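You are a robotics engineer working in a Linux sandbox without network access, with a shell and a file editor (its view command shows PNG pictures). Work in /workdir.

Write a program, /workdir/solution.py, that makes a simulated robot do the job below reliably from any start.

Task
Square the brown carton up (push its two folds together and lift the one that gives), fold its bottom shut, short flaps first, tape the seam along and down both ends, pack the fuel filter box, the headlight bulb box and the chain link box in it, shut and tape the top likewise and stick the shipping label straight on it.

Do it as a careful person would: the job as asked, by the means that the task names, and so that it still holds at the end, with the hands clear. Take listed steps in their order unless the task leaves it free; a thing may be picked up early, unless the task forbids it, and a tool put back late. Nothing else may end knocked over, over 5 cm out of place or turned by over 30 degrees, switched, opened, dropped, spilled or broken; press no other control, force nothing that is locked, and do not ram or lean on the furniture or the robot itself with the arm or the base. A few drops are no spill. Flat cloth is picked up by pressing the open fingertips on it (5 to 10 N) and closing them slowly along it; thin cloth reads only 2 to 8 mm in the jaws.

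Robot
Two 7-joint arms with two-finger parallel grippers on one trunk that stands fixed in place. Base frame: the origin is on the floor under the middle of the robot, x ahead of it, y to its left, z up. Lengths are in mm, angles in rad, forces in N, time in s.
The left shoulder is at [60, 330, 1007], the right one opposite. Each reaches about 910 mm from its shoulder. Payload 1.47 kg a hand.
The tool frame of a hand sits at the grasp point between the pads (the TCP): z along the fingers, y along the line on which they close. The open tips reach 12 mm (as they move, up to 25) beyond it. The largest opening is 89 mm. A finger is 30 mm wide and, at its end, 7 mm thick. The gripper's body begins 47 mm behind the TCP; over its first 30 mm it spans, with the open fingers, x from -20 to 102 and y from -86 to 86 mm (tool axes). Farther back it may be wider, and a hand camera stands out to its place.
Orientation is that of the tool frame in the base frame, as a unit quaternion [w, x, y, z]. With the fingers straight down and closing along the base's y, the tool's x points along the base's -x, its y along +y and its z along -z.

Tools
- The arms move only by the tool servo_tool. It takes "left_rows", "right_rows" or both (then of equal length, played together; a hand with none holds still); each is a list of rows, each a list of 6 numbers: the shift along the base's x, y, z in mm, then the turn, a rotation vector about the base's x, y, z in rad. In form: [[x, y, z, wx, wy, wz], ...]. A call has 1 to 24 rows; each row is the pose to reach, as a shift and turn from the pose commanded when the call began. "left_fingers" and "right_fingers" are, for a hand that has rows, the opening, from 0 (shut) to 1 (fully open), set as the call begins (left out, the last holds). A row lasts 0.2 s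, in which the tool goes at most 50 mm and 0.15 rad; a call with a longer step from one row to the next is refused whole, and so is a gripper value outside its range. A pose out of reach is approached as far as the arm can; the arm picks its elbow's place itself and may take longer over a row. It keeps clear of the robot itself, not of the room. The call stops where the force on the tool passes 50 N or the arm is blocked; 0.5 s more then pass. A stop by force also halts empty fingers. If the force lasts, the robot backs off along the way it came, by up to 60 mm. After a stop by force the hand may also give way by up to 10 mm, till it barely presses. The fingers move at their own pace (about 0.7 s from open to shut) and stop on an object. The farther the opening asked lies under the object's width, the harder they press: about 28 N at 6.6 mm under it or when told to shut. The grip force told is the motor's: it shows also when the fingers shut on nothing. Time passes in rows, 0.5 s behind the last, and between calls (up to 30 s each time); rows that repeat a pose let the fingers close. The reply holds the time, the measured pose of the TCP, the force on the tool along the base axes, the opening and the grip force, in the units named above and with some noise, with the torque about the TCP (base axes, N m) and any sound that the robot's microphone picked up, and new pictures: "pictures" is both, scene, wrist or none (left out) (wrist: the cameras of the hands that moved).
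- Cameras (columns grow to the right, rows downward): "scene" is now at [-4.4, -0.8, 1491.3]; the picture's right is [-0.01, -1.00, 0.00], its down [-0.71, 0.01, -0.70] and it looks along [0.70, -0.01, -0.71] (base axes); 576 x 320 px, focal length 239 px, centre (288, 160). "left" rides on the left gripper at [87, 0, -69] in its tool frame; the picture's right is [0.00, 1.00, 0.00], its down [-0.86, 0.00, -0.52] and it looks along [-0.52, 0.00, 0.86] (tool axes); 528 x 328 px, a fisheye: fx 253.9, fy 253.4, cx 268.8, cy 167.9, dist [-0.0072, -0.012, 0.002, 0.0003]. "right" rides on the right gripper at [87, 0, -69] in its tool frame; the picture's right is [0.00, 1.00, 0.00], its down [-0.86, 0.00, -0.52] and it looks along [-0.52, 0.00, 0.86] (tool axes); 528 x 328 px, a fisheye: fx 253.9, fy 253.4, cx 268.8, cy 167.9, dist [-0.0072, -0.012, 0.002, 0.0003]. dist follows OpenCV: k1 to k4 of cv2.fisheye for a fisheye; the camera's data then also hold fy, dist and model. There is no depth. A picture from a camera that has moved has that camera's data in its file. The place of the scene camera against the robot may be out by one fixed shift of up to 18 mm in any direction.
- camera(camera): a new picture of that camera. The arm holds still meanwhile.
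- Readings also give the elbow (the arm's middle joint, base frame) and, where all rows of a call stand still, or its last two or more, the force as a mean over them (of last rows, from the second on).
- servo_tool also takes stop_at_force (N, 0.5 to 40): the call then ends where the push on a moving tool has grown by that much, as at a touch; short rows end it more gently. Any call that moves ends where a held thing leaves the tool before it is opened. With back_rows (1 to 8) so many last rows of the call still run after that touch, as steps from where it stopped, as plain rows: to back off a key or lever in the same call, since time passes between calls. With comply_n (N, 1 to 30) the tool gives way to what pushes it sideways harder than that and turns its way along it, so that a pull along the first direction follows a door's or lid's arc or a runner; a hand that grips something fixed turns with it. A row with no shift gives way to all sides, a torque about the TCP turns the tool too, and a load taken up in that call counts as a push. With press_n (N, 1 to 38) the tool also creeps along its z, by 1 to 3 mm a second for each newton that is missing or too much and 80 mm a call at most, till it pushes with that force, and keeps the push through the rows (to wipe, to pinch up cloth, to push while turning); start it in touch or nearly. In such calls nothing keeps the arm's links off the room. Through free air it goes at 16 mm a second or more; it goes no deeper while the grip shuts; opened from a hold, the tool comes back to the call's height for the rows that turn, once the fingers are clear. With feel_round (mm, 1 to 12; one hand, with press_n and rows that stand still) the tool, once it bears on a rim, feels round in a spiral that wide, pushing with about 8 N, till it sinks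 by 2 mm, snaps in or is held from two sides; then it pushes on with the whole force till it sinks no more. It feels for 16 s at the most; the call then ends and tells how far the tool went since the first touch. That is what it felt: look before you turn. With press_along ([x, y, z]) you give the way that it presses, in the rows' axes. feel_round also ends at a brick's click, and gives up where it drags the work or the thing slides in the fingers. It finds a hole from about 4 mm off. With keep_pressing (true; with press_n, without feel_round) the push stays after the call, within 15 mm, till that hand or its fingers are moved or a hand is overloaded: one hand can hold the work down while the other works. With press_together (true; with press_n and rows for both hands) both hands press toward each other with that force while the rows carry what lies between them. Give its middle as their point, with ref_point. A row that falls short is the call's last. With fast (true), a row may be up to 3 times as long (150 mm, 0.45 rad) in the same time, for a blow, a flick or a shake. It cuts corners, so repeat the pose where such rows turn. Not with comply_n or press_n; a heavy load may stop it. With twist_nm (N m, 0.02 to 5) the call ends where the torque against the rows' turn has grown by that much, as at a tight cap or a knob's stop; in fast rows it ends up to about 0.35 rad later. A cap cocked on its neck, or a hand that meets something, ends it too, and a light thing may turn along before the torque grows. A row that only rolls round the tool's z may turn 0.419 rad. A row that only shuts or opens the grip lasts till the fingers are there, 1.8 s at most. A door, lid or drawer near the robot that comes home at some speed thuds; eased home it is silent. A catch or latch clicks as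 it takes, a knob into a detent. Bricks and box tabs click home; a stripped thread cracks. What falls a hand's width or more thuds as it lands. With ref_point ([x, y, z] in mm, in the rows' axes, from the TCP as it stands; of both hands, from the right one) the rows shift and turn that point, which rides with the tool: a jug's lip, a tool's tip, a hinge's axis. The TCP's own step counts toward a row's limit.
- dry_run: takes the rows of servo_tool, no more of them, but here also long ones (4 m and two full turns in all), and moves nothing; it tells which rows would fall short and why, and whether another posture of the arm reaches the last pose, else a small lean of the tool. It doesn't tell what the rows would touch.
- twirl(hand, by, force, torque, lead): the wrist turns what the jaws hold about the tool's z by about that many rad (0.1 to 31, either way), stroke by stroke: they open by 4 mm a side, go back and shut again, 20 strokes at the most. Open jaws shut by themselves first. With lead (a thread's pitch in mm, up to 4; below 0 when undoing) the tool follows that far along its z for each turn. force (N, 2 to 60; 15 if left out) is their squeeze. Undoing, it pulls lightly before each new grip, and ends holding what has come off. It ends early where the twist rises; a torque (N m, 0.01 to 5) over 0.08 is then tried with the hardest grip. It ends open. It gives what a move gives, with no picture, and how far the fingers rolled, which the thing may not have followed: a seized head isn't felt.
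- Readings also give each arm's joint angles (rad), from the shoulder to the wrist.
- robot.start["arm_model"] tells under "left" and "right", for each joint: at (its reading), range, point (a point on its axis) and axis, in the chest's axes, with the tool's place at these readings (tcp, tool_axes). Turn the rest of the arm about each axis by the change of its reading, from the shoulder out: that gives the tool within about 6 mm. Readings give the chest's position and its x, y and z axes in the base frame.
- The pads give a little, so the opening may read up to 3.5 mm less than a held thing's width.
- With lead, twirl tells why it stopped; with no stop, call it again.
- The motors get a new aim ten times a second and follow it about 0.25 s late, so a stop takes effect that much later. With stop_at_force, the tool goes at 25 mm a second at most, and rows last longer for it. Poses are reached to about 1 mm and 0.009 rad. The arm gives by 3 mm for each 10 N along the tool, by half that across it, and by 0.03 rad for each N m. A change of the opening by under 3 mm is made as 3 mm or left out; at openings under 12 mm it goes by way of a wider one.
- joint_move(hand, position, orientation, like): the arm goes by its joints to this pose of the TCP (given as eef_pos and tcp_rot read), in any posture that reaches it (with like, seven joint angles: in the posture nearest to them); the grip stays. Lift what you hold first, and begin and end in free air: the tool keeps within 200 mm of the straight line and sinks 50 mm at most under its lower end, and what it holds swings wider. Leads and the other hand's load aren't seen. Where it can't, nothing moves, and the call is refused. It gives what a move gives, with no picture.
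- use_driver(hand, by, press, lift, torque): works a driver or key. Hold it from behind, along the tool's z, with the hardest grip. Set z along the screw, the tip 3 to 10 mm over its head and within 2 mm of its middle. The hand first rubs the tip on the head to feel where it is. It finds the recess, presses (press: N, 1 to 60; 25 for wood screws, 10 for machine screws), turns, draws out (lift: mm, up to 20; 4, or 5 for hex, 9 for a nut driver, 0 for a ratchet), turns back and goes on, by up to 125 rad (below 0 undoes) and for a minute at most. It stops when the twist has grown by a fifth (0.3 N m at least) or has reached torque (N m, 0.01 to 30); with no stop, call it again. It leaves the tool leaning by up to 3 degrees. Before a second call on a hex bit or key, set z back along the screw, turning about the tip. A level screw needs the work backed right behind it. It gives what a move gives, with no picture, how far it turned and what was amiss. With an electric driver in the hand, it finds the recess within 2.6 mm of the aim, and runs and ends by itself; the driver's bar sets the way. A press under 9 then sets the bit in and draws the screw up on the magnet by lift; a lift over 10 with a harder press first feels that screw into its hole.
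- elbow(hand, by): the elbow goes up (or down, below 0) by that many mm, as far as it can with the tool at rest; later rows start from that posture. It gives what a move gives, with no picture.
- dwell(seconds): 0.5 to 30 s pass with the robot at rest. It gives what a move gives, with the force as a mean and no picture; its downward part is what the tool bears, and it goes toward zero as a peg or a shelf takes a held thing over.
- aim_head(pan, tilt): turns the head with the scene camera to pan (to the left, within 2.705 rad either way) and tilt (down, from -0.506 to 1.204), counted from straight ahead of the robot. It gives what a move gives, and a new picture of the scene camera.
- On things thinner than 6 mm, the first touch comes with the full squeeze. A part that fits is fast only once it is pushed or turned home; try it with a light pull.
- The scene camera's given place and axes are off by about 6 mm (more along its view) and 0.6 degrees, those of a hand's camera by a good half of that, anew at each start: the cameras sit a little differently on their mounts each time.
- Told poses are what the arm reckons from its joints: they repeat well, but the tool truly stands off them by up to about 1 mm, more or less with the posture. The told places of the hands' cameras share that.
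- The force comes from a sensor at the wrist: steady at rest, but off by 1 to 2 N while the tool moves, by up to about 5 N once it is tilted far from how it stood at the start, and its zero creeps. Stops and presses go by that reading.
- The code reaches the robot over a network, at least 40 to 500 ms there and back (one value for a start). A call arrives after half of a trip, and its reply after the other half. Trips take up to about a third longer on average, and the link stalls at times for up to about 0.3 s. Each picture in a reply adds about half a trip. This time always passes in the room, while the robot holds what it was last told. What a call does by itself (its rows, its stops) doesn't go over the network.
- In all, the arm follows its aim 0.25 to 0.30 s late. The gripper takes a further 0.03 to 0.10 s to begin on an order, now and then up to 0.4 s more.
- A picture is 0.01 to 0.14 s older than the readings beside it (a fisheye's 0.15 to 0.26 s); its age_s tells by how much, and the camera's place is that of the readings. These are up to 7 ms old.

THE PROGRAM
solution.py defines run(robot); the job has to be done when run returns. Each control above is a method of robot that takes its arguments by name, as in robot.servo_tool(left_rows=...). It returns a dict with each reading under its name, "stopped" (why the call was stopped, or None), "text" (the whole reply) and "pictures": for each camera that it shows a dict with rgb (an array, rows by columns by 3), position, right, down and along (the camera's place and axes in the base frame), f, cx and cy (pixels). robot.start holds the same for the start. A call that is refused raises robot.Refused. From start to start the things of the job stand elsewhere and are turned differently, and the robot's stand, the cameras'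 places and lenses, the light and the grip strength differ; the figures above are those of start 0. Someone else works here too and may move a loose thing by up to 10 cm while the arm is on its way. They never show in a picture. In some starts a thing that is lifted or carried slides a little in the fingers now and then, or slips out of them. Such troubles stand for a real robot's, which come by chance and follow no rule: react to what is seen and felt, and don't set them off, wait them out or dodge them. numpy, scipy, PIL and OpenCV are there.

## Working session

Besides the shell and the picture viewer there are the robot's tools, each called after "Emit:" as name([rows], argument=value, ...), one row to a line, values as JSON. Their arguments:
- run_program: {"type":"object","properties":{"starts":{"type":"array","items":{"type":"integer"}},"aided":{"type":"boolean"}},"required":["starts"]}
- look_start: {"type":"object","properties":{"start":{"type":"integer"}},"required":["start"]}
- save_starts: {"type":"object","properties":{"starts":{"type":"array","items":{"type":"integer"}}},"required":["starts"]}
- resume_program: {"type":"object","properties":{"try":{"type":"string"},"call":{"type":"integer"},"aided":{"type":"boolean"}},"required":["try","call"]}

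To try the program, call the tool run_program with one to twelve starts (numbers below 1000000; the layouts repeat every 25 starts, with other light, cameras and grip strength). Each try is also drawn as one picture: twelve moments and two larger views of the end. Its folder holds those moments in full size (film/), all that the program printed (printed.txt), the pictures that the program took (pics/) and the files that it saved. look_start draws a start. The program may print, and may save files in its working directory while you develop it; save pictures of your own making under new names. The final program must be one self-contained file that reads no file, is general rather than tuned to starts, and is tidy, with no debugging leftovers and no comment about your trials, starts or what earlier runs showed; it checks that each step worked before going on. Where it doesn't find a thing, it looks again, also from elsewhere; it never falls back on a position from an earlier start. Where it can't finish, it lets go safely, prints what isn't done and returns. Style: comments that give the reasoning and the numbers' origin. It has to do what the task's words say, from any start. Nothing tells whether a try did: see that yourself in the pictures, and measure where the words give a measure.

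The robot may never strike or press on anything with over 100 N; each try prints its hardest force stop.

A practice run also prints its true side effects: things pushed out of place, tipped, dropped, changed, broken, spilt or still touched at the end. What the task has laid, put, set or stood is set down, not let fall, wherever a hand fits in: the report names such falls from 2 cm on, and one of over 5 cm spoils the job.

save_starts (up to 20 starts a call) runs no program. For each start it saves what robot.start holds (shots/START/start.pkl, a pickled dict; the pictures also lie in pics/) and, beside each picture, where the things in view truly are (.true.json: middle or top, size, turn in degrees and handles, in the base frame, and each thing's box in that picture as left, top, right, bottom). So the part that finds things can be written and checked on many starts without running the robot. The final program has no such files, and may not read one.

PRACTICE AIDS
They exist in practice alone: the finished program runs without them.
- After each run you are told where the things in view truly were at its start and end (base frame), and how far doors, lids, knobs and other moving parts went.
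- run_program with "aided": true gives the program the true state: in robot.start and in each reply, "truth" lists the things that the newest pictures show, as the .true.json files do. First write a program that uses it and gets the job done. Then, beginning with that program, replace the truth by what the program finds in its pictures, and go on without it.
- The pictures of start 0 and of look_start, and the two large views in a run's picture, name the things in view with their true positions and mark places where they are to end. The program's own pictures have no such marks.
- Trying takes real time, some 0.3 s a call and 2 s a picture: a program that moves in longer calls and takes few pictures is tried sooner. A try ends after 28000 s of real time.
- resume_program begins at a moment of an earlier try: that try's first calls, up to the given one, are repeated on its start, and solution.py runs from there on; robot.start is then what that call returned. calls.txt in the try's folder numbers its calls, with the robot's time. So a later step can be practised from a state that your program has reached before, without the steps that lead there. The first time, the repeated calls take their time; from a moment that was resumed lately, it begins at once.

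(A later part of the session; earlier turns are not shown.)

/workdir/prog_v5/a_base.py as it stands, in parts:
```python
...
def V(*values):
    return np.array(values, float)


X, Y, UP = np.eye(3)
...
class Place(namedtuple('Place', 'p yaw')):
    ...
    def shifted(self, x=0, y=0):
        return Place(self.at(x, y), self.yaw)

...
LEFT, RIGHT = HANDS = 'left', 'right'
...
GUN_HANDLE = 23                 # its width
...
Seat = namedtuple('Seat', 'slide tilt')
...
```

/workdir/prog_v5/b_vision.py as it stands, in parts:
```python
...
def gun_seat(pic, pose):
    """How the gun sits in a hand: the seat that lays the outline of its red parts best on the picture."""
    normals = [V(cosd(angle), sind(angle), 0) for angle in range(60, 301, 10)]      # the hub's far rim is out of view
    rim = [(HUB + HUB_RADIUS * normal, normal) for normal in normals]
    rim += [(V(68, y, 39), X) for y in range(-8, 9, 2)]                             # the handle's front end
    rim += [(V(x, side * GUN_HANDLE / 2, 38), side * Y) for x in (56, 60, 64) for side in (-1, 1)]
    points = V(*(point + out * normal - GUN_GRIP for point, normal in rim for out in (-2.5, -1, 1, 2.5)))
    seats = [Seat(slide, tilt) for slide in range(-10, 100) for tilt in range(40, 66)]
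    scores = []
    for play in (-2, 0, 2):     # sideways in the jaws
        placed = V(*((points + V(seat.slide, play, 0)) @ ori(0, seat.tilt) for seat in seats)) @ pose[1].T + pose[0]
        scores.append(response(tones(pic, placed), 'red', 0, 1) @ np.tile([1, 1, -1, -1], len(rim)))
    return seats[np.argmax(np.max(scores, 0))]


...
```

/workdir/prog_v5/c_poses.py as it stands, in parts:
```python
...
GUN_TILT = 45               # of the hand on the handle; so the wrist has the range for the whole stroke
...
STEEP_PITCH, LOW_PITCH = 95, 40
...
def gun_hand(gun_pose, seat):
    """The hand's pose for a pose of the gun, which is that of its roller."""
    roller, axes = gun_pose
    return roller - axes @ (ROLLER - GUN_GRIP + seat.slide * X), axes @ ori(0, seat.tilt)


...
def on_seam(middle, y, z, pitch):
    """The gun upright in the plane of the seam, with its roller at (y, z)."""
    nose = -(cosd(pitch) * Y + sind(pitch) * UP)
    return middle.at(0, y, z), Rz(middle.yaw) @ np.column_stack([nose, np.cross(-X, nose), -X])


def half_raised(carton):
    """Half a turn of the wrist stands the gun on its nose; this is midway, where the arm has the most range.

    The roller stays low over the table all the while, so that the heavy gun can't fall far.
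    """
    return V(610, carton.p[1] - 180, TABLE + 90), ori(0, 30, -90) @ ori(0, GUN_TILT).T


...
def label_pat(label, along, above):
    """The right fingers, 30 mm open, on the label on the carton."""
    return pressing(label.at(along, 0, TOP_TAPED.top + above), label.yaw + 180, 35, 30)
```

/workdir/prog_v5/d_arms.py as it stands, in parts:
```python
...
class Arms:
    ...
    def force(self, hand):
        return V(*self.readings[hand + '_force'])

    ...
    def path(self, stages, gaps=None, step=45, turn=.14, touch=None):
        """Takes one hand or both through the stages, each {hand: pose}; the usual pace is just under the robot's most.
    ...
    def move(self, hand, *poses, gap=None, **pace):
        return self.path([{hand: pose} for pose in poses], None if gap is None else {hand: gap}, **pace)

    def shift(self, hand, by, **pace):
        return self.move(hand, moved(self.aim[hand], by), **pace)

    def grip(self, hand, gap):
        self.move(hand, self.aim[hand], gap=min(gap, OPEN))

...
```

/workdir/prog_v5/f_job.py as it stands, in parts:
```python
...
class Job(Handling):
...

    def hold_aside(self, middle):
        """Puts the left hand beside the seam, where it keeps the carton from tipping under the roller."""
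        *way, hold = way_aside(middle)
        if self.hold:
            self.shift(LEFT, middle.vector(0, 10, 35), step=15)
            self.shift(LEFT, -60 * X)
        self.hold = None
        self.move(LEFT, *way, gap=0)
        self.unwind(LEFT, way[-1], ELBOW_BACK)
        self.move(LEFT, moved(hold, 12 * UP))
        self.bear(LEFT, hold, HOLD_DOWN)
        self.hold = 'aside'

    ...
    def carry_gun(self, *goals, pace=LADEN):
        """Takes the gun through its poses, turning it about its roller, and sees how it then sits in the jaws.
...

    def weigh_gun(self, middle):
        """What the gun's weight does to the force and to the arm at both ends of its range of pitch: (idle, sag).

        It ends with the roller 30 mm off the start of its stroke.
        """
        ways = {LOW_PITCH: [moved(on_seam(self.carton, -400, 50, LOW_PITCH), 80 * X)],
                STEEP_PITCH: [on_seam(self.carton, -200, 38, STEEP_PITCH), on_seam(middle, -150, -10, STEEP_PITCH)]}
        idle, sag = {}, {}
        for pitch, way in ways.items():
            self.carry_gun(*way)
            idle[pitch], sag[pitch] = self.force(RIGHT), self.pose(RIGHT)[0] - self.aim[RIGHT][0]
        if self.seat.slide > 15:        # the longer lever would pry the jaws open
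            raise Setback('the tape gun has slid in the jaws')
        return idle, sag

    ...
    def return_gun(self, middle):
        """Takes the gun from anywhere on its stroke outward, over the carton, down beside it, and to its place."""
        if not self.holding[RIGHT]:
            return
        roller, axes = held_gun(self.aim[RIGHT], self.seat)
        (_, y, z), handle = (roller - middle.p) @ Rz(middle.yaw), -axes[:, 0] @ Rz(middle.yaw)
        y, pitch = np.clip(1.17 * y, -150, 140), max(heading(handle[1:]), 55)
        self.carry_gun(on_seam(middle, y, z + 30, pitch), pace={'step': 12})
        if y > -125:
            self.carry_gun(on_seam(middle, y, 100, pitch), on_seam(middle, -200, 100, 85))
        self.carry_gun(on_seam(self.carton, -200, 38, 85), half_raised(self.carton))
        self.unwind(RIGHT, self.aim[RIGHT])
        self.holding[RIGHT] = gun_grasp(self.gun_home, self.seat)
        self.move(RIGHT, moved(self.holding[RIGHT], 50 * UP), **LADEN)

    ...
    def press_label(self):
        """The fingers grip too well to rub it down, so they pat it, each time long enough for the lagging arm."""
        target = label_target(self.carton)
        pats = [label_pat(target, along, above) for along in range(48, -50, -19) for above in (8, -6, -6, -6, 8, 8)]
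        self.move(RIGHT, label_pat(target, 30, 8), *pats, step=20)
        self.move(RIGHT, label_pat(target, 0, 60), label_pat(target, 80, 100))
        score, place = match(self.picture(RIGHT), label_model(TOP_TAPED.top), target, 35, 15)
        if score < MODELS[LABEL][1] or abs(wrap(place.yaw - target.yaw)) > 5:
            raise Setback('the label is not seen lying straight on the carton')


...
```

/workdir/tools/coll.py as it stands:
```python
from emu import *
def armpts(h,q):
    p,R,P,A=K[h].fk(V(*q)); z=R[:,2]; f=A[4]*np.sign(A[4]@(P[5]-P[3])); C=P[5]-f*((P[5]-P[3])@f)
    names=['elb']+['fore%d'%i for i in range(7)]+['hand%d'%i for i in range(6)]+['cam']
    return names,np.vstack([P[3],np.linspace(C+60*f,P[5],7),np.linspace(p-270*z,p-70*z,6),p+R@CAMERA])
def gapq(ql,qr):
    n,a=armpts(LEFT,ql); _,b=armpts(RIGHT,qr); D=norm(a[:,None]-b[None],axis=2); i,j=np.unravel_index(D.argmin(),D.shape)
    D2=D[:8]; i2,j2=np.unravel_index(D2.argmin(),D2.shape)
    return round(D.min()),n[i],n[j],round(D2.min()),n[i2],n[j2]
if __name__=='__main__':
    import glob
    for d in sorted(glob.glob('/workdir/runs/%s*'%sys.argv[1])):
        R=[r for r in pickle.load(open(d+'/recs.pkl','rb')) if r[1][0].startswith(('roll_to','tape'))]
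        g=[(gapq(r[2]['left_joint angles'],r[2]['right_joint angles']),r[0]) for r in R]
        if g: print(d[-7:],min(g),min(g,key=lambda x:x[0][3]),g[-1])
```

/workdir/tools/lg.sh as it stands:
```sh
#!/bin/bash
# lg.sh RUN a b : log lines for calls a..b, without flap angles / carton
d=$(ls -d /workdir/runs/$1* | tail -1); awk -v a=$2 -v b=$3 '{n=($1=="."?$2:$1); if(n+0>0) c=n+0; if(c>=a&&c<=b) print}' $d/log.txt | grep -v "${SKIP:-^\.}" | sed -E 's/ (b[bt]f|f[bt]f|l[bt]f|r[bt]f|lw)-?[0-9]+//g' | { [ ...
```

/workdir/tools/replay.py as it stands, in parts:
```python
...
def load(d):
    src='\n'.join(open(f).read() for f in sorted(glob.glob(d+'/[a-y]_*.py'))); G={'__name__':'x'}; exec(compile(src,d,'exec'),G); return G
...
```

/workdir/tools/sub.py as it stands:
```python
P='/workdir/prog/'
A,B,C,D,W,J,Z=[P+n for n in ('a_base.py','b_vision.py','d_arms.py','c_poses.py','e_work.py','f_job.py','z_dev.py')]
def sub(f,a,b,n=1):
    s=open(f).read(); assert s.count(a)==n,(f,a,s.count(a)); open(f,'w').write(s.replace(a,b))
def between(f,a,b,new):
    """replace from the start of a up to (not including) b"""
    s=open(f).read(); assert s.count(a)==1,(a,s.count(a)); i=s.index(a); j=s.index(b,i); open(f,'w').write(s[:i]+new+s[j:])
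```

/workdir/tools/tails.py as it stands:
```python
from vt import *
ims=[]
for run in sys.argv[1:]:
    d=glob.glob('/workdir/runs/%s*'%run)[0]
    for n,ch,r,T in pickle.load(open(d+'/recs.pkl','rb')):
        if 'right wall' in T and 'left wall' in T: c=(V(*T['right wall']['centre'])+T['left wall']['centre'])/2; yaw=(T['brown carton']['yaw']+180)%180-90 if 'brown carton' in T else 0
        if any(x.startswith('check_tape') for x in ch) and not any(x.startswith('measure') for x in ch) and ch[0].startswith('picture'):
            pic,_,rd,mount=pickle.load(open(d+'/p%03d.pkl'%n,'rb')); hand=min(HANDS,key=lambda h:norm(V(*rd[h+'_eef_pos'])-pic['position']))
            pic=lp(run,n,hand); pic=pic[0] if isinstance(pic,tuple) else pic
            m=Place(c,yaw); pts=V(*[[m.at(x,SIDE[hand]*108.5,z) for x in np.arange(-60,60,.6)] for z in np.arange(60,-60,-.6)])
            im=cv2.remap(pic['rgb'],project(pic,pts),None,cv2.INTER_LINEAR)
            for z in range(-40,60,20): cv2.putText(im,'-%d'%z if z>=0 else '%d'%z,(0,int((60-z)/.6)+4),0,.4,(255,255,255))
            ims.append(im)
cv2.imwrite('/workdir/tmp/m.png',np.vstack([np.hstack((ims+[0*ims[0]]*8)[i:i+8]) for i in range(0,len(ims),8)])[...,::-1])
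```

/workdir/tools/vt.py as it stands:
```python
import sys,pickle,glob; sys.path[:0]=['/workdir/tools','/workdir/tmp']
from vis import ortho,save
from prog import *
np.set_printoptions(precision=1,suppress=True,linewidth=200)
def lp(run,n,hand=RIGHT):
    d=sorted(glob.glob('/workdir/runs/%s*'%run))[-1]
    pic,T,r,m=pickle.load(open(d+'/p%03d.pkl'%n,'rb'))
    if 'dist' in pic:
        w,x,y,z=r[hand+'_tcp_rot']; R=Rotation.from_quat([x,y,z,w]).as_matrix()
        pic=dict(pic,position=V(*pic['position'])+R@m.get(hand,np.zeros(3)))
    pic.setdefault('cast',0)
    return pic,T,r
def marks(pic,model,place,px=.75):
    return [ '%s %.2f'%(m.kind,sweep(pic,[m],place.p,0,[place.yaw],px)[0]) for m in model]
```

```bash
cd /workdir/tools; SKIP=xxx ./lg.sh 059_start103 538 560 | grep -v match; echo; SKIP=xxx ./lg.sh 059_start100 592 616; python3 - <<'EOF'
from vt import *
np.set_printoptions(precision=2,suppress=True,linewidth=200)
for run,a,b,h in (('059_start103',543,551,LEFT),('059_start100',596,601,RIGHT),('059_start114',575,582,RIGHT)):
  for n,c,r,T in pickle.load(open('/workdir/runs/%s/recs.pkl'%run,'rb')):
    if a<=n<=b: print(n,c[0],V(*r[h+'_eef_pos']),V(*r[h+'_joint angles']),r[h+'_ft_torque'],r['clock'])
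    if n==600 and '100' in run: print(r['text'][:900])
EOF
```

```text
 538 return_gun:1524   R[607,-575,882|F -0.8,-0.5,-4.6|g22]   
!! SETBACK tape the top stopped in row 3 (left hand): the arm was blocked (hand on something outside); the commanded pose is now t
 539 dev:0   r[F -1,-0,-5]  
. 540 put_back:1071 trav  R[606,-575,872|F -0.9,-0.2,-4.0|g22]   
. 541 lower:1057 wait  r[F -1,-0,-4]   
 542 lower:1058   R[606,-574,842|F -0.7,-0.2,-4.1|g22]   
 543 lower:1059   R[607,-575,832|F -0.7,-0.2,-2.7|g22]   touch
 544 release:1064 grip  R[607,-575,832|F -1.1,-0.2,0.0|g57]   
 545 put_back:1074   R[606,-574,912|F -0.8,-0.6,-0.2|g57]   
. 546 let_go:1143 trav  R[449,-559,1131|F -1.0,-1.0,0.2|g57]   
. 547 unwind:797   R[450,-560,1130|F -0.8,-0.6,-0.2|g57]   
. 548 unwind:803 wait    
. 549 locate:960 trav  R[519,-583,1076|F -0.7,-0.3,-0.8|g89]   
. 550 locate:960 wait    
. 551 locate:960 pict  R[518,-583,1076|F -0.7,-0.4,-0.6|g89]   
. 552 pick_gun:1389 trav  R[450,-560,1130|F -0.6,-0.5,0.0|g89]   
. 553 unwind:797   R[450,-560,1130|F -0.5,-0.4,-0.2|g89]   
. 554 unwind:803 wait    
. 555 close_in:1029 trav  R[609,-574,963|F -0.9,-0.3,0.0|g89]   
. 556 close_in:1030 wait    
. 557 close_in:1030 pict  R[609,-574,963|F -0.8,-0.3,-0.6|g89]   
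 558 pick_gun:1393   R[609,-574,893|F -1.0,0.1,-0.1|g60]   
 559 reach_down:1037   R[609,-574,833|F -0.6,-0.5,0.1|g60]   
. 560 confirm:1042 wait    

. 592 stick_label:1611 wait    
. 593 stick_label:1611 pict  R[585,-291,972|F 0.1,-0.8,0.6|g30]   
white 2068 area
 594 stick_label:1614   L[581,-116,924|F 0.8,0.2,1.3|g0]   
 595 stick_label:1615   R[584,-211,958|F 0.6,-0.7,0.5|g30]   
 596 stick_label:1616   R[584,-211,930|F -2.1,-1.1,9.5|g30]   
 597 stick_label:1617   L[581,-116,928|F 1.4,-0.2,1.2|g13] r[F -2,-1,9]   
 598 stick_label:1619   L[580,-80,929|F 1.0,-0.1,1.3|g13] r[F -2,-1,9]   
 599 stick_label:1620   L[524,125,1069|F 1.1,0.0,0.4|g13] r[F -2,-1,9]   
== STEP 14 press the label down call 599 1164s
 600 press_label:1626   R[584,-228,930|F 0.4,-1.7,1.7|g30]  !STOP stopped in row 5 (right hand): the force on the tool passed its 
!! SETBACK press the label down stopped in row 5 (right hand): the force on the tool passed its limit at 50 N (the readings are fr
 601 dev:0    
. 602 let_go:1143 trav  R[450,-560,1130|F 0.3,-0.6,0.4|g30]   
. 603 unwind:797   R[450,-560,1130|F 0.5,-0.3,0.4|g30]   
. 604 unwind:803 wait    
. 605 let_go:1143 trav  L[450,260,1129|F 1.1,0.3,0.4|g13]  
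. 606 unwind:797   L[450,261,1130|F 1.0,0.4,0.6|g13]  
. 607 unwind:803 wait    
 608 press_label:1626   R[584,-228,930|F -1.4,0.1,8.0|g30]  
 609 press_label:1626   R[583,-154,930|F -2.6,-2.4,7.7|g30]   
 610 press_label:1626   R[582,-134,940|F -0.1,-0.7,0.5|g30]   
 611 press_label:1627   R[585,-259,1032|F 0.2,-0.9,0.2|g30]   
. 612 press_label:1628 wait    
. 613 press_label:1628 pict  R[584,-259,1032|F 0.0,-0.8,0.5|g30]   
 # match ? z0 0.85 585.1,-178.5 -88.3 moved 2.5,0.0
== STEP 15 leave the tape gun in its place call 613 1196s
. 614 locate:960 trav  R[524,-620,1076|F 0.1,-0.1,0.1|g89]  
. 615 locate:960 wait    
. 616 locate:960 pict  R[524,-620,1076|F -0.1,0.0,0.2|g89]   
 # match tape gun 0.94 578.5,-621.2 22.5 moved -5.1,-1.3
543 lower:1059 [ 473.4 -177.9  919.9] [ 1.66  0.78 -0.62  2.11  0.67 -0.74 -0.74] [0.02, 0.0, 0.08] 1022.6
544 grip:853 [ 473.4 -177.9  920. ] [ 1.66  0.78 -0.62  2.11  0.67 -0.74 -0.74] [0.0, -0.03, 0.08] 1024.0
545 put_back:1074 [ 473.3 -177.8  920. ] [ 1.66  0.78 -0.62  2.11  0.67 -0.74 -0.74] [0.0, -0.02, 0.08] 1025.1
546 travel:867 [ 473.3 -177.7  920. ] [ 1.66  0.78 -0.62  2.11  0.67 -0.74 -0.74] [0.01, -0.02, 0.09] 1027.9
547 unwind:797 [ 473.3 -177.9  920. ] [ 1.66  0.78 -0.62  2.11  0.67 -0.74 -0.74] [-0.04, -0.06, 0.04] 1029.7
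548 wait:789 [ 473.3 -177.9  920. ] [ 1.66  0.78 -0.62  2.11  0.67 -0.74 -0.74] [-0.02, -0.03, 0.06] 1030.8
549 travel:867 [ 473.2 -177.8  920. ] [ 1.66  0.78 -0.62  2.11  0.67 -0.74 -0.74] [0.0, -0.01, 0.08] 1033.2
550 wait:789 [ 473.2 -177.8  920. ] [ 1.66  0.78 -0.62  2.11  0.67 -0.74 -0.74] [0.0, -0.01, 0.06] 1034.4
551 picture:896 [ 473.2 -177.8  920. ] [ 1.66  0.78 -0.62  2.11  0.67 -0.74 -0.74] [0.0, -0.01, 0.06] 1034.4
596 stick_label:1616 [ 583.9 -211.   930.2] [ 0.81  0.43 -0.96  1.86  1.    1.33 -2.13] [0.05, 0.16, 0.06] 1156.9
597 stick_label:1617 [ 583.9 -211.   930.1] [ 0.81  0.43 -0.95  1.86  1.    1.33 -2.13] [0.1, 0.14, 0.04] 1158.5
598 stick_label:1619 [ 583.9 -211.   930.2] [ 0.81  0.43 -0.95  1.86  1.    1.33 -2.13] [0.07, 0.13, 0.02] 1160.5
599 stick_label:1620 [ 584.  -211.   930.1] [ 0.81  0.43 -0.95  1.86  1.    1.33 -2.13] [0.08, 0.13, 0.02] 1163.9
600 press_label:1626 [ 584.1 -228.3  930.1] [ 0.79  0.45 -0.98  1.85  1.    1.36 -2.15] [0.05, 0.04, 0.02] 1165.5
clock: 1165.5
left_eef_pos: [524.7, 124.9, 1068.9]
left_tcp_rot: [0.255, 0.799, 0.519, 0.164]
left_force: [1.0, 0.4, 0.3]
left_ft_torque: [-0.03, 0.13, -0.09]
left_finger_gap: 12.9
left_gripper_force: 0.2
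left_joint angles: [0.044, -0.33, 0.349, 2.316, 0.232, 0.529, 1.4]
left_elbow: [10.8, 313.9, 1299.9]
right_eef_pos: [584.1, -228.3, 930.1]
right_tcp_rot: [-0.215, 0.667, 0.682, 0.211]
right_force: [0.4, -1.7, 1.7]
right_ft_torque: [0.05, 0.04, 0.02]
right_finger_gap: 29.6
right_gripper_force: 0.0
right_joint angles: [0.794, 0.445, -0.981, 1.852, 0.998, 1.358, -2.154]
right_elbow: [198.3, -252.1, 1258.9]
right joints allow a turn about the tool's z of: [5.236, -0.873]
chest position: [-0.2, -0.0, 1007.0]
chest axes: [[1.0, 0.0, 0.0], [0.0, 1.0, 0.0], [0.0, 0.0, 1.0]]
head pan, tilt: [-0.094, 0.607]
stops so far: 1, the hardest at 50 N
stopped in row 5 (right hand): the force on the tool 
601 dev:0 [ 584.1 -228.3  930.1] [ 0.79  0.45 -0.98  1.85  1.    1.36 -2.15] [0.05, 0.04, 0.02] 1165.5
575 stick_label:1615 [ 579.9 -211.5  957.7] [ 0.86  0.38 -1.    1.85  0.95  1.34 -2.06] [0.06, -0.03, -0.02] 1100.2
576 stick_label:1616 [ 580.9 -212.   929.5] [ 0.83  0.41 -0.97  1.88  1.    1.31 -2.12] [0.07, 0.08, -0.02] 1101.8
577 stick_label:1617 [ 581.  -212.   929.4] [ 0.83  0.41 -0.97  1.88  1.    1.31 -2.12] [0.06, 0.06, -0.03] 1103.4
578 stick_label:1619 [ 581.1 -211.9  929.4] [ 0.83  0.41 -0.97  1.88  1.    1.31 -2.12] [0.08, 0.05, -0.02] 1105.6
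579 stick_label:1620 [ 581.1 -211.9  929.5] [ 0.83  0.41 -0.96  1.88  1.    1.31 -2.12] [0.07, 0.04, -0.01] 1108.8
580 press_label:1626 [ 580.1 -173.3  940.7] [ 0.89  0.39 -0.95  1.88  0.99  1.27 -2.04] [0.06, -0.05, -0.04] 1114.4
581 press_label:1626 [ 579.7 -135.2  940.8] [ 0.95  0.39 -0.93  1.87  1.01  1.22 -1.98] [0.07, -0.03, -0.02] 1117.7
582 press_label:1627 [ 580.3 -261.6 1033. ] [ 0.78  0.32 -1.06  1.7   0.86  1.53 -2.02] [0.02, -0.06, -0.04] 1119.3
```

```bash
cd /workdir/tools; C=1 W=170 ./lg.sh 059_start103 521 531 | grep -v match; python3 - <<'EOF'
from vt import *
from coll import gapq
np.set_printoptions(precision=2,suppress=True,linewidth=200)
for d in sorted(glob.glob('/workdir/runs/059*')):
  R=[r for r in pickle.load(open(d+'/recs.pkl','rb')) if any(x.startswith('hold_aside') for x in r[1][:3])]
  print(d[-3:],min((gapq(r[2]['left_joint angles'],r[2]['right_joint angles']),r[0]) for r in R) if R else '')
  if '103' in d:
    for n,c,r,T in R: print(n,c[0],V(*r['left_eef_pos']),V(*r['left_joint angles']),r['left_force'],V(*r['right_eef_pos']), r['text'][r['text'].find('stopped in'):][:300] if r['stopped'] else '')
EOF
```

```text
 521 roll_to:1489   l[F -3,1,13] R[546,67,1051|F -0.5,4.7,-3.8|g22]   
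 522 roll_to:1489   l[F -3,1,13] R[546,67,1047|F -0.6,4.8,-4.3|g22]   
 523 roll_to:1489   l[F -3,1,13] R[547,66,1042|F -1.1,4.4,-3.8|g22] C 627,-178,850 y-91 t90  
 524 roll_to:1489   l[F -2,1,13] R[546,66,1037|F -0.8,4.9,-3.9|g22]  heard rip 
 525 roll_to:1489   l[F -2,1,13] R[546,66,1029|F -0.7,4.4,-3.6|g22]   
 526 roll_to:1489   R[547,66,1022|F -0.8,-0.2,-4.8|g22]  heard rip !STOP stopped in row 3 (left hand): the arm was blocked (hand on something outside); the commanded pose
 527 carry_gun:1459   R[546,49,1076|F -0.9,-0.1,-4.5|g22]   
# seat Seat(slide=3, tilt=51) 0.2s
 530 carry_gun:1459   R[547,-394,1158|F -1.1,0.5,-4.4|g22]  heard snap 
100 ((100, 'cam', 'cam', 303, 'fore6', 'cam'), 497)
101 ((99, 'cam', 'cam', 301, 'fore6', 'cam'), 174)
102 ((99, 'cam', 'cam', 302, 'fore6', 'cam'), 466)
103 ((102, 'cam', 'cam', 303, 'fore6', 'cam'), 202)
200 hold_aside:1417 [ 542.3  -94.3 1022.9] [ 0.61  0.28 -0.07  1.73  0.92  0.88 -1.53] [0.1, -0.2, 0.1] [ 542.  -219.5 1187.5] 
201 hold_aside:1418 [ 482.1  -94.9 1022.3] [ 0.66  0.12 -0.04  1.95  0.94  0.78 -1.53] [0.5, 0.2, 0.2] [ 542.2 -219.4 1187.5] 
202 hold_aside:1420 [ 449.8 -162.4 1022.7] [ 1.28  0.37 -0.08  2.11  0.99 -0.78 -1.42] [0.0, 0.0, 0.0] [ 542.2 -219.4 1187.5] 
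203 unwind:797 [ 448.9 -163.2 1022. ] [ 1.94  0.5  -0.85  2.19  0.86 -0.57 -1.05] [-0.4, -0.2, 0.1] [ 542.2 -219.3 1187.4] 
204 wait:789 [ 448.7 -163.4 1022. ] [ 1.94  0.5  -0.85  2.19  0.87 -0.57 -1.05] [0.0, -0.2, -0.1] [ 542.2 -219.4 1187.4] 
205 hold_aside:1422 [ 469.  -178.8 1009.7] [ 1.83  0.57 -0.8   2.11  0.79 -0.55 -0.98] [-0.4, -0.8, 0.4] [ 542.1 -219.3 1187.4] 
206 bear:882 [ 469.1 -178.5  993.4] [ 1.79  0.6  -0.75  2.13  0.75 -0.6  -0.92] [-1.9, 0.6, 6.8] [ 542.2 -219.3 1187.4] 
207 keep_bearing:892 [ 469.7 -178.4  992.8] [ 1.78  0.61 -0.74  2.13  0.74 -0.61 -0.91] [-2.0, 1.0, 10.8] [ 542.3 -219.4 1187.4] 
208 keep_bearing:892 [ 470.4 -178.2  992.2] [ 1.77  0.61 -0.74  2.13  0.74 -0.62 -0.9 ] [-1.8, 0.6, 13.5] [ 542.2 -219.5 1187.4] 
493 hold_aside:1417 [546.3 -93.2 949.4] [ 0.61  0.38 -0.06  1.79  1.03  0.8  -1.7 ] [-0.3, -0.1, 0.2] [ 546.  -217.  1114.5] 
494 hold_aside:1418 [486.6 -92.9 948.5] [ 0.65  0.23 -0.02  2.    1.09  0.7  -1.73] [-0.1, -0.1, -0.1] [ 546.1 -216.9 1114.5] 
495 hold_aside:1420 [ 452.6 -161.6  949.8] [ 0.93  0.56  0.3   2.11  0.85 -1.   -1.37] [-0.3, 0.2, -0.4] [ 546.1 -216.8 1114.5] 
496 unwind:797 [ 452.9 -162.4  950.2] [ 1.77  0.64 -0.69  2.21  0.73 -0.7  -0.84] [-0.6, -0.1, 0.1] [ 546.1 -216.8 1114.5] 
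497 wait:789 [ 453.1 -162.3  949.9] [ 1.77  0.64 -0.69  2.21  0.73 -0.7  -0.84] [-0.7, -0.2, 0.3] [ 546.1 -216.8 1114.5] 
498 hold_aside:1422 [ 472.7 -176.3  936.6] [ 1.69  0.72 -0.65  2.13  0.68 -0.69 -0.78] [-0.3, -0.2, 0.2] [ 546.1 -216.8 1114.5] 
499 bear:882 [ 472.4 -176.9  919.4] [ 1.66  0.76 -0.63  2.12  0.67 -0.73 -0.74] [-2.1, 1.0, 4.9] [ 546.  -216.8 1114.5] 
500 keep_bearing:892 [ 472.2 -176.7  918.6] [ 1.66  0.77 -0.62  2.12  0.67 -0.73 -0.74] [-3.4, 2.5, 9.8] [ 545.9 -216.7 1114.5] 
501 keep_bearing:892 [ 472.3 -176.5  918.2] [ 1.66  0.78 -0.62  2.11  0.67 -0.74 -0.74] [-4.8, 3.6, 13.4] [ 545.8 -216.7 1114.5] 
105 ((99, 'cam', 'cam', 301, 'fore6', 'cam'), 477)
108 
109 ((94, 'cam', 'cam', 301, 'fore5', 'cam'), 501)
113 ((103, 'cam', 'cam', 302, 'fore5', 'cam'), 493)
114 ((101, 'cam', 'cam', 305, 'fore6', 'cam'), 477)
117 ((100, 'cam', 'cam', 305, 'fore6', 'cam'), 509)
119 ((117, 'cam', 'cam', 315, 'fore5', 'cam'), 653)
121 ((102, 'cam', 'cam', 308, 'fore6', 'cam'), 506)
```

```bash
cd /workdir/tools; python3 coll.py 059 | cut -c1-110; python3 - <<'EOF'
from vt import *
from coll import gapq
np.set_printoptions(precision=2,suppress=True,linewidth=200)
for n,c,r,T in pickle.load(open('/workdir/runs/059_start103/recs.pkl','rb')):
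    if 522<=n<=527: print(n,V(*r['left_eef_pos']),r['left_force'],r['left_ft_torque'],V(*r['left_joint angles']),V(*r['right_joint angles']),gapq(r['left_joint angles'],r['right_joint angles']), r['text'][r['text'].find('stopped in'):][:400] if r['stopped'] else '')
EOF
grep -l "blocked" ../runs/05[6-9]*/log.txt; python3 tails.py 059_start103 059_start119 059_start113 059_start117 059_start121 059_start100
```

```text
tart100 ((119, 'cam', 'cam', 315, 'fore5', 'cam'), 501) ((146, 'fore0', 'fore1', 146, 'fore0', 'fore1'), 201) 
tart101 ((117, 'cam', 'cam', 302, 'fore6', 'cam'), 179) ((148, 'fore0', 'fore2', 148, 'fore0', 'fore2'), 480) 
tart102 ((117, 'cam', 'cam', 311, 'fore5', 'cam'), 470) ((143, 'fore1', 'fore3', 143, 'fore1', 'fore3'), 214) 
tart103 ((120, 'cam', 'cam', 313, 'fore6', 'cam'), 209) ((141, 'fore0', 'fore1', 141, 'fore0', 'fore1'), 217) 
tart105 ((119, 'cam', 'cam', 315, 'fore5', 'cam'), 482) ((157, 'fore1', 'fore2', 157, 'fore1', 'fore2'), 209) 
tart109 ((115, 'cam', 'cam', 301, 'fore6', 'cam'), 208) ((148, 'fore1', 'fore3', 148, 'fore1', 'fore3'), 234) 
tart113 ((123, 'cam', 'cam', 311, 'fore5', 'cam'), 497) ((142, 'fore1', 'fore2', 142, 'fore1', 'fore2'), 221) 
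tart114 ((118, 'cam', 'cam', 313, 'fore6', 'cam'), 205) ((141, 'fore0', 'fore2', 141, 'fore0', 'fore2'), 489) 
tart117 ((119, 'cam', 'cam', 304, 'fore5', 'cam'), 515) ((157, 'fore0', 'fore2', 157, 'fore0', 'fore2'), 539) 
tart119 ((133, 'cam', 'cam', 307, 'fore5', 'cam'), 659) ((164, 'hand2', 'cam', 174, 'fore0', 'fore3'), 687) ((
tart121 ((118, 'cam', 'cam', 303, 'fore5', 'cam'), 513) ((163, 'fore0', 'fore2', 163, 'fore0', 'fore2'), 537) 
522 [ 472.9 -177.5  918.5] [-2.8, 1.2, 12.8] [0.0, -0.19, 0.09] [ 1.66  0.78 -0.62  2.11  0.67 -0.74 -0.73] [ 1.13  0.58 -0.16  1.3  -0.94  1.51 -2.29] (156, 'fore0', 'fore1', 156, 'fore0', 'fore1') 
523 [ 472.9 -177.6  918.5] [-2.6, 0.8, 13.0] [0.01, -0.16, 0.1] [ 1.66  0.78 -0.62  2.11  0.67 -0.74 -0.73] [ 1.08  0.59 -0.08  1.3  -0.97  1.53 -2.28] (160, 'fore0', 'fore1', 160, 'fore0', 'fore1') 
524 [ 473.3 -177.8  918.4] [-2.2, 0.7, 12.7] [-0.01, -0.19, 0.06] [ 1.66  0.78 -0.62  2.11  0.67 -0.74 -0.73] [ 1.07  0.59 -0.08  1.31 -0.97  1.52 -2.26] (160, 'fore0', 'fore1', 160, 'fore0', 'fore1') 
525 [ 473.3 -177.8  918.4] [-2.1, 0.6, 12.8] [0.0, -0.18, 0.08] [ 1.66  0.78 -0.62  2.11  0.67 -0.74 -0.73] [ 1.03  0.59 -0.01  1.32 -1.01  1.53 -2.24] (163, 'fore0', 'fore1', 163, 'fore0', 'fore1') 
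526 [ 473.2 -177.7  919.6] [-1.5, 0.4, 2.8] [0.03, 0.0, 0.1] [ 1.66  0.78 -0.62  2.11  0.67 -0.75 -0.74] [ 1.02  0.59 -0.01  1.34 -1.    1.52 -2.22] (163, 'fore0', 'fore1', 163, 'fore0', 'fore1') stopped in row 3 (left hand): the arm was blocked (hand on something outside); the commanded pose is now the measured one
527 [ 473.3 -177.7  919.6] [-1.3, 0.5, 2.7] [0.01, -0.04, 0.09] [ 1.66  0.78 -0.62  2.11  0.67 -0.74 -0.74] [ 0.95  0.4   0.01  1.43 -0.92  1.41 -2.2 ] (199, 'fore0', 'fore2', 199, 'fore0', 'fore2') 
../runs/059_start103/log.txt
```

View /workdir/tmp/m.png

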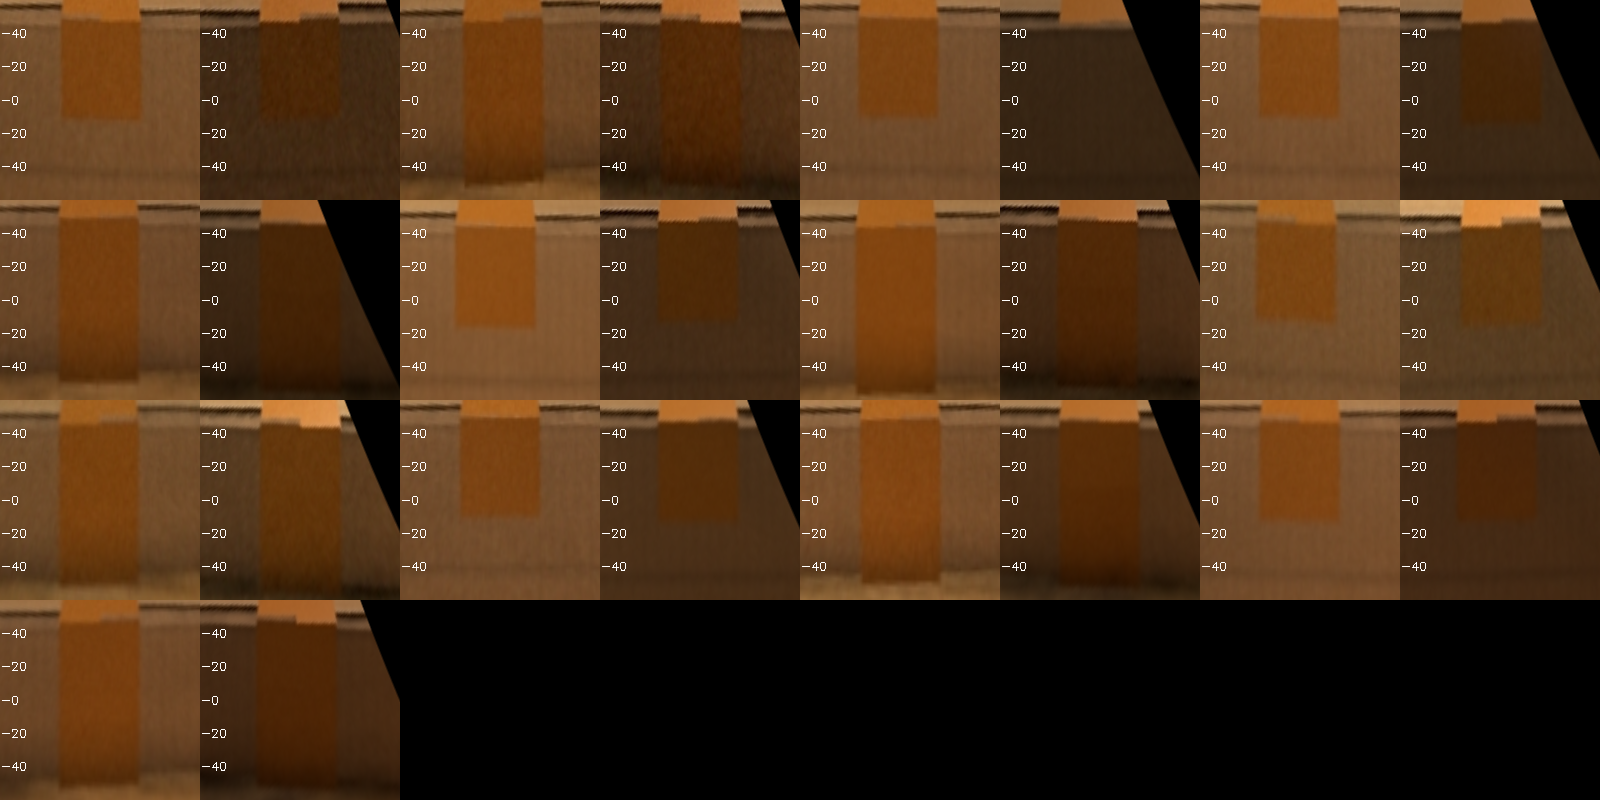

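```bash
cd /workdir/tools; sed -n '499,502p' ../runs/059_start103/calls.txt | cut -c1-300; cat replay.py | head -50
```

```text
499 949.2 s servo_tool
500 950.1 s servo_tool
501 951.1 s servo_tool
502 952.1 s servo_tool
"""replay.py RUN : feed the recorded replies to two builds and compare their calls"""
import sys,glob,pickle,numpy as np,types,os
def load(d):
    src='\n'.join(open(f).read() for f in sorted(glob.glob(d+'/[a-y]_*.py'))); G={'__name__':'x'}; exec(compile(src,d,'exec'),G); return G
class End(BaseException): pass
class Rep:
    class Refused(Exception): pass
    def __init__(s,d):
        s.d=d; s.recs={n:r for n,c,r,T in pickle.load(open(d+'/recs.pkl','rb'))}; s.kinds={int(l.split()[0]):l.split()[3] for l in open(d+'/calls.txt')}
        s.n=0; s.start=s.recs[1]; s.calls=[]
    def __getattr__(s,name):
        def f(**kw):
            s.n+=1
            if s.kinds.get(s.n)=='camera' and 'dist' not in pickle.load(open(s.d+'/p%03d.pkl'%s.n,'rb'))[0]: s.n+=1
            s.calls.append((s.n,name,kw))
            if s.kinds.get(s.n)!=name: raise End
            if s.n not in s.recs: raise s.Refused('x')
            r=dict(s.recs[s.n])
            if 'heard' not in r['text']: r.pop('heard',None)
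            if name=='camera': r['pictures']={kw['camera']:pickle.load(open(s.d+'/p%03d.pkl'%s.n,'rb'))[0]}
            return r
        return f
def go(prog,d):
    G=load(prog); r=Rep(d); G['print']=lambda *a:None
    try: G['run'](r)
    except End: pass
    return r
for run in sys.argv[1:]:
    d=glob.glob('/workdir/runs/%s*'%run)[0]; a,b=go(os.environ.get('OLD','/workdir/prog_v3'),d),go('/workdir/prog',d); bad=[]
    for (n,na,ka),(m,nb,kb) in zip(a.calls,b.calls):
        same=na==nb and ka.keys()==kb.keys() and all(ka[k]==kb[k] if isinstance(ka[k],str) else np.shape(ka[k])==np.shape(kb[k]) and np.allclose(ka[k],kb[k],atol=.01) for k in ka)
        if not same: bad.append((n,[(k,np.shape(ka[k]),np.shape(kb.get(k))) for k in ka]))
    print(run,'calls',a.n,b.n,'of',len(a.kinds),'differ',bad[:12],flush=True)
```

```bash
cd /workdir/tools; python3 - <<'EOF'
from vt import *
for d in sorted(glob.glob('/workdir/runs/05[89]*')):
  R=pickle.load(open(d+'/recs.pkl','rb')); o=[]; aim=None
  for i,(n,c,r,T) in enumerate(R):
    p=R[i-1][2]
    if c[0].startswith('bear') and c[1].startswith('hold_aside'):
        aim=V(*p['left_eef_pos'])-21*UP; want=15+p['left_force'][2]; e=0
    elif aim is not None:
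        if c[0].startswith('keep_b'): aim=aim-np.clip(.6*(want-p['left_force'][2]),-5,4)*UP
        elif c[0].startswith('roll_t'): e=max(e,norm(V(*r['left_eef_pos'])-aim))
        else: o.append(round(e,1)); aim=None
  print(d[-3:],*o,end=' | ')
EOF
```

```text
104 9.8 9.5 | 106 10.4 9.8 | 107 12.1 11.8 | 113 10.4 9.9 | 114 | 117 11.7 10.8 | 119 10.7 9.8 | 120 10.6 10.1 | 121 | 122 9.6 8.9 | 124 9.4 10.0 | 132 10.0 11.6 | 100 10.9 10.5 | 101 9.9 10.4 | 102 10.9 9.8 | 103 10.8 11.3 | 105 12.1 11.3 | 108 | 109 10.9 9.2 | 113 10.7 9.9 | 114 11.6 9.3 | 117 11.3 10.6 | 119 9.2 0 9.5 | 121 11.3 10.4 | 
```

```bash
cd /workdir/tools; cat build.py; cat > /tmp/e.py <<'EOF'
import sys; sys.path.insert(0,'/workdir/tools')
from sub import *
between(J,"    def weigh_gun(self, middle):","        if self.seat.slide > 15:",'''    def stand_gun(self):
        """Brings the gun upright beside the carton. If it has slid or sunk far, it is gripped anew.

        For that it stands on its roller, with the jaws straight over it, so that they don't jam once loosened.
        """
        self.carry_gun(on_seam(self.carton, -200, 70, 85))
        if self.seat.slide > 10 or self.seat.tilt > GUN_TILT + 10:
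            standing = on_seam(self.carton, -200, 14, 82)
            self.move(RIGHT, gun_hand(standing, self.seat), step=5)
            self.grip(RIGHT, GUN_HANDLE + 4)
            self.seat = Seat(0, GUN_TILT)
            self.move(RIGHT, gun_hand(standing, self.seat), step=5, turn=.05)
            self.grip(RIGHT, 0)
            self.shift(RIGHT, 50 * UP, step=15)

    def weigh_gun(self, middle):
        """What the gun's weight does to the force and to the arm at both ends of its range of pitch: (idle, sag).

        It ends with the roller 30 mm off the start of its stroke.
        """
        poses = {LOW_PITCH: on_seam(self.carton.shifted(80), -400, 50, LOW_PITCH),
                 STEEP_PITCH: on_seam(middle, -150, -10, STEEP_PITCH)}
        idle, sag = {}, {}
        for pitch, pose in poses.items():
            self.stand_gun()
            self.carry_gun(pose)
            idle[pitch], sag[pitch] = self.force(RIGHT), self.pose(RIGHT)[0] - self.aim[RIGHT][0]
''')
sub(J,"        self.carry_gun(on_seam(self.carton, -200, 38, 85), half_raised(self.carton))\n","        self.stand_gun()\n        self.carry_gun(half_raised(self.carton))\n")
sub(B,"range(40, 66)","range(40, 80)")
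sub(J,"""        pats = [label_pat(target, along, above) for along in range(48, -50, -19) for above in (8, -6, -6, -6, 8, 8)]
""","""        heights = 8, 4, 0, -3, -6, -6, -6, 8, 8
        pats = [label_pat(target, along, above) for along in range(48, -50, -19) for above in heights]
""")
sub(J,"so they pat it, each time long enough for the lagging arm.","so they pat it: softly, and long enough for the lagging arm.")
EOF
python3 /tmp/e.py; cd ..; python3 tools/build.py; cd tools; python3 lint.py; python3 t18.py; ./lg.sh 059_start108 150 166
```

```text
"""build.py final | build.py FIRST LAST [RUN] [tries=N] [after=CODE]"""
import sys, glob, pickle, base64, zlib
src='\n'.join(open(f).read() for f in sorted(glob.glob('/workdir/prog/[a-y]_*.py')))
open('/workdir/tmp/prog.py','w').write(src)
a=[x for x in sys.argv[1:] if '=' not in x]; kw=dict(x.split('=',1) for x in sys.argv[1:] if '=' in x)
if not a: sys.exit()
if a[0]!='final':
    dev={'first':int(a[0]),'last':int(a[1]),'tries':int(kw.get('tries',1)),'after':kw.get('after')}
    if len(a)>2:
        d=glob.glob('/workdir/runs/%s*'%a[2])[0]; raw=open(d+'/state%s.pkl'%a[0],'rb').read()
        dev['state']=base64.b64encode(zlib.compress(raw)).decode(); print('resume try',d.split('/')[-1],'call',pickle.loads(raw)['n'])
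    src+=open('/workdir/prog/z_dev.py').read().replace('__file__','run.__code__.co_filename')+'\nDEV = %r\n'%dev
open('/workdir/solution.py','w').write(src); compile(src,'s','exec')
unused ['run', '_']
undefined ['why'] []
long [] 1669 lines
{'arms': (5.65, 'hold_aside:1420', 19, 1, 45), 'rJ7': (0.18, 'carry_gun:1459', 10, 0, 54)}
[-0.55 -1.27 -1.62  1.04 -2.05  0.15 -2.88]
[ 1.54  0.72  0.43  2.77  2.24  1.82 -0.01]
 150 take:1048 grip  l[F -1,-0,14] R[516,-629,833|F -0.6,1.0,1.4|g22]   
 151 take:1053   l[F -1,-0,13] R[515,-629,912|F 0.8,0.7,-5.3|g22]   
 152 carry_gun:1459   l[F -1,-1,14] R[510,-550,998|F 0.9,1.0,-5.0|g22]   
# seat Seat(slide=5, tilt=46) 0.2s
 157 carry_gun:1459   l[F -1,-0,14] R[574,-495,1008|F 2.1,1.2,-4.7|g22]   
# seat Seat(slide=56, tilt=54) 0.2s
 160 carry_gun:1459   l[F -1,-0,14] R[496,-437,1167|F 1.0,0.5,-4.8|g22]  
# seat Seat(slide=54, tilt=53) 0.2s
 163 carry_gun:1459   l[F -1,-0,13] R[496,-438,1197|F 1.2,1.1,-5.2|g22]   
# seat Seat(slide=54, tilt=53) 0.3s
 166 carry_gun:1459   l[F -1,-0,6] R[516,-568,1072|F 1.0,0.8,-0.6|g0]  !STOP stopped in row 17 (right hand): the held thing left t
!! SETBACK tape the bottom the tape gun has slid in the jaws
```

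```bash
cd /workdir; python3 tools/build.py 4 3 059_start108 "after=spy.n=159; job.aim[RIGHT]=job.pose(RIGHT); job.holding[RIGHT]=job.pose(RIGHT); job.seat=Seat(56,54); job.gun_home=job.places[GUN]; m=job.carton.raised(RIM); job.roll_tape(m); job.return_gun(m); job.let_go(); job.release_lid(); job.stance=BOTTOM_TAPED; job.check_tape()"
```

```text
resume try 059_start108 call 139
```

Emit:
resume_program(try="059_start108", call=159, aided=true)

```text
start 108: the program ran to its end; ended at 389 s after 20 calls; force stops 0; side effects: lot carton back bottom is still touched; lot carton front bottom is still touched; picture: runs/060_start108/film.png
truly, at the start (base frame, mm): brown carton middle [521.0, -246.0, 802.0], turned -80.0 degrees; fuel filter box middle [423.0, -24.0, 822.0], turned 92.0 degrees; brown carton inside top [480.0, -254.0, 878.0], turned -80.0 degrees; headlight bulb box middle [546.0, 152.0, 820.0], turned 146.0 degrees; chain link box middle [512.0, 27.0, 814.0], turned 145.0 degrees; shipping label middle [617.0, -7.0, 875.0], turned -83.0 degrees; brown carton left bottom flap middle [435.0, -231.0, 808.0], turned to 0.0 degrees (shut 90.0, open 0.0); brown carton front bottom flap middle [436.0, -262.0, 802.0], turned to 0.0 degrees (shut 90.0, open 0.0); brown carton left wall middle [516.0, -217.0, 808.0], turned to 2.0 degrees (shut 90.0, open 0.0); brown carton back bottom flap middle [463.0, -409.0, 811.0], turned to 0.0 degrees (shut 90.0, open 0.0); brown carton back wall middle [548.0, -394.0, 811.0], turned to 178.0 degrees (shut 90.0, open 0.0); brown carton left top flap middle [597.0, -202.0, 808.0], turned to 0.0 degrees (shut 90.0, open 0.0); brown carton front top flap middle [606.0, -231.0, 802.0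], turned to 0.0 degrees (shut 90.0, open 0.0); label stand middle [635.0, -4.0, 837.0], turned -83.0 degrees; brown carton back top flap middle [633.0, -378.0, 811.0], turned to 0.0 degrees (shut 90.0, open 0.0)
truly, at the end (base frame, mm): brown carton middle [428.0, -227.0, 924.0], turned -91.0 degrees; fuel filter box middle [423.0, -24.0, 822.0], turned 92.0 degrees; brown carton inside top [505.0, -229.0, 966.0], turned -91.0 degrees; headlight bulb box middle [546.0, 152.0, 820.0], turned 146.0 degrees; chain link box middle [512.0, 27.0, 814.0], turned 145.0 degrees; shipping label middle [617.0, -7.0, 875.0], turned -83.0 degrees; brown carton left bottom flap middle [506.0, -161.0, 968.0], turned to 90.0 degrees (shut 90.0, open 0.0); brown carton left wall middle [507.0, -122.0, 924.0], turned to 89.6 degrees (shut 90.0, open 0.0); brown carton front bottom flap middle [466.0, -228.0, 972.0], turned to 90.3 degrees (shut 90.0, open 0.0); brown carton back bottom flap middle [543.0, -230.0, 972.0], turned to 90.3 degrees (shut 90.0, open 0.0); brown carton back wall middle [582.0, -231.0, 924.0], turned to 90.4 degrees (shut 90.0, open 0.0); brown carton right wall middle [503.0, -336.0, 924.0], turned to 89.6 degrees (shut 90.0, open 0.0); brown carton right bottom flap middle [504.0, -298.0, 968.0], turned to 90.0 degrees (shut 90.0, open 0.0); brown carton left top flap middle [507.0, -122.0, 841.0], turned to 0.0 degrees (shut 90.0, open 0.0); brown carton front top flap middle [427.0, -227.0, 838.0], turned to -0.7 degrees (shut 90.0, open 0.0); brown carton back top flap middle [580.0, -231.0, 838.0], turned to 2.7 degrees (shut 90.0, open 0.0)
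truly, parts that move: brown carton left bottom flap turns from 90 (shut) to 0 (open) degrees: 0 at the start, 0 to 90 on the way, 90 at the end; brown carton front bottom flap turns from 90 (shut) to 0 (open) degrees: 0 at the start, 0 to 90.3 on the way, 90.3 at the end; brown carton left wall turns from 90 (shut) to 0 (open) degrees: 2 at the start, 2 to 135 on the way, 89.6 at the end; brown carton back bottom flap turns from 90 (shut) to 0 (open) degrees: 0 at the start, 0 to 90.3 on the way, 90.3 at the end; brown carton back wall turns from 90 (shut) to 0 (open) degrees: 178 at the start, 45 to 178 on the way, 90.4 at the end; brown carton left top flap turns from 90 (shut) to 0 (open) degrees: 0 at the start, 0 to 0 on the way, 0 at the end; brown carton front top flap turns from 90 (shut) to 0 (open) degrees: 0 at the start, -0.8 to 3.8 on the way, -0.7 at the end; brown carton back top flap turns from 90 (shut) to 0 (open) degrees: 0 at the start, -0.6 to 2.9 on the way, 2.7 at the end
EXC ^^^^^^^^^^^^^^^^^^^^^^^^^^^^^^^^^^^^^^^^^^^^^^^^^^^^^^^^^^^^^
  File "solution.py", line 831, in path
    reply = self.call('servo_tool', **arguments)
  File "solution.py", line 775, in call
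    raise Setback(f'the {hand} hand has lost its load')
<run_path>.Setback: the right hand has lost its load
```

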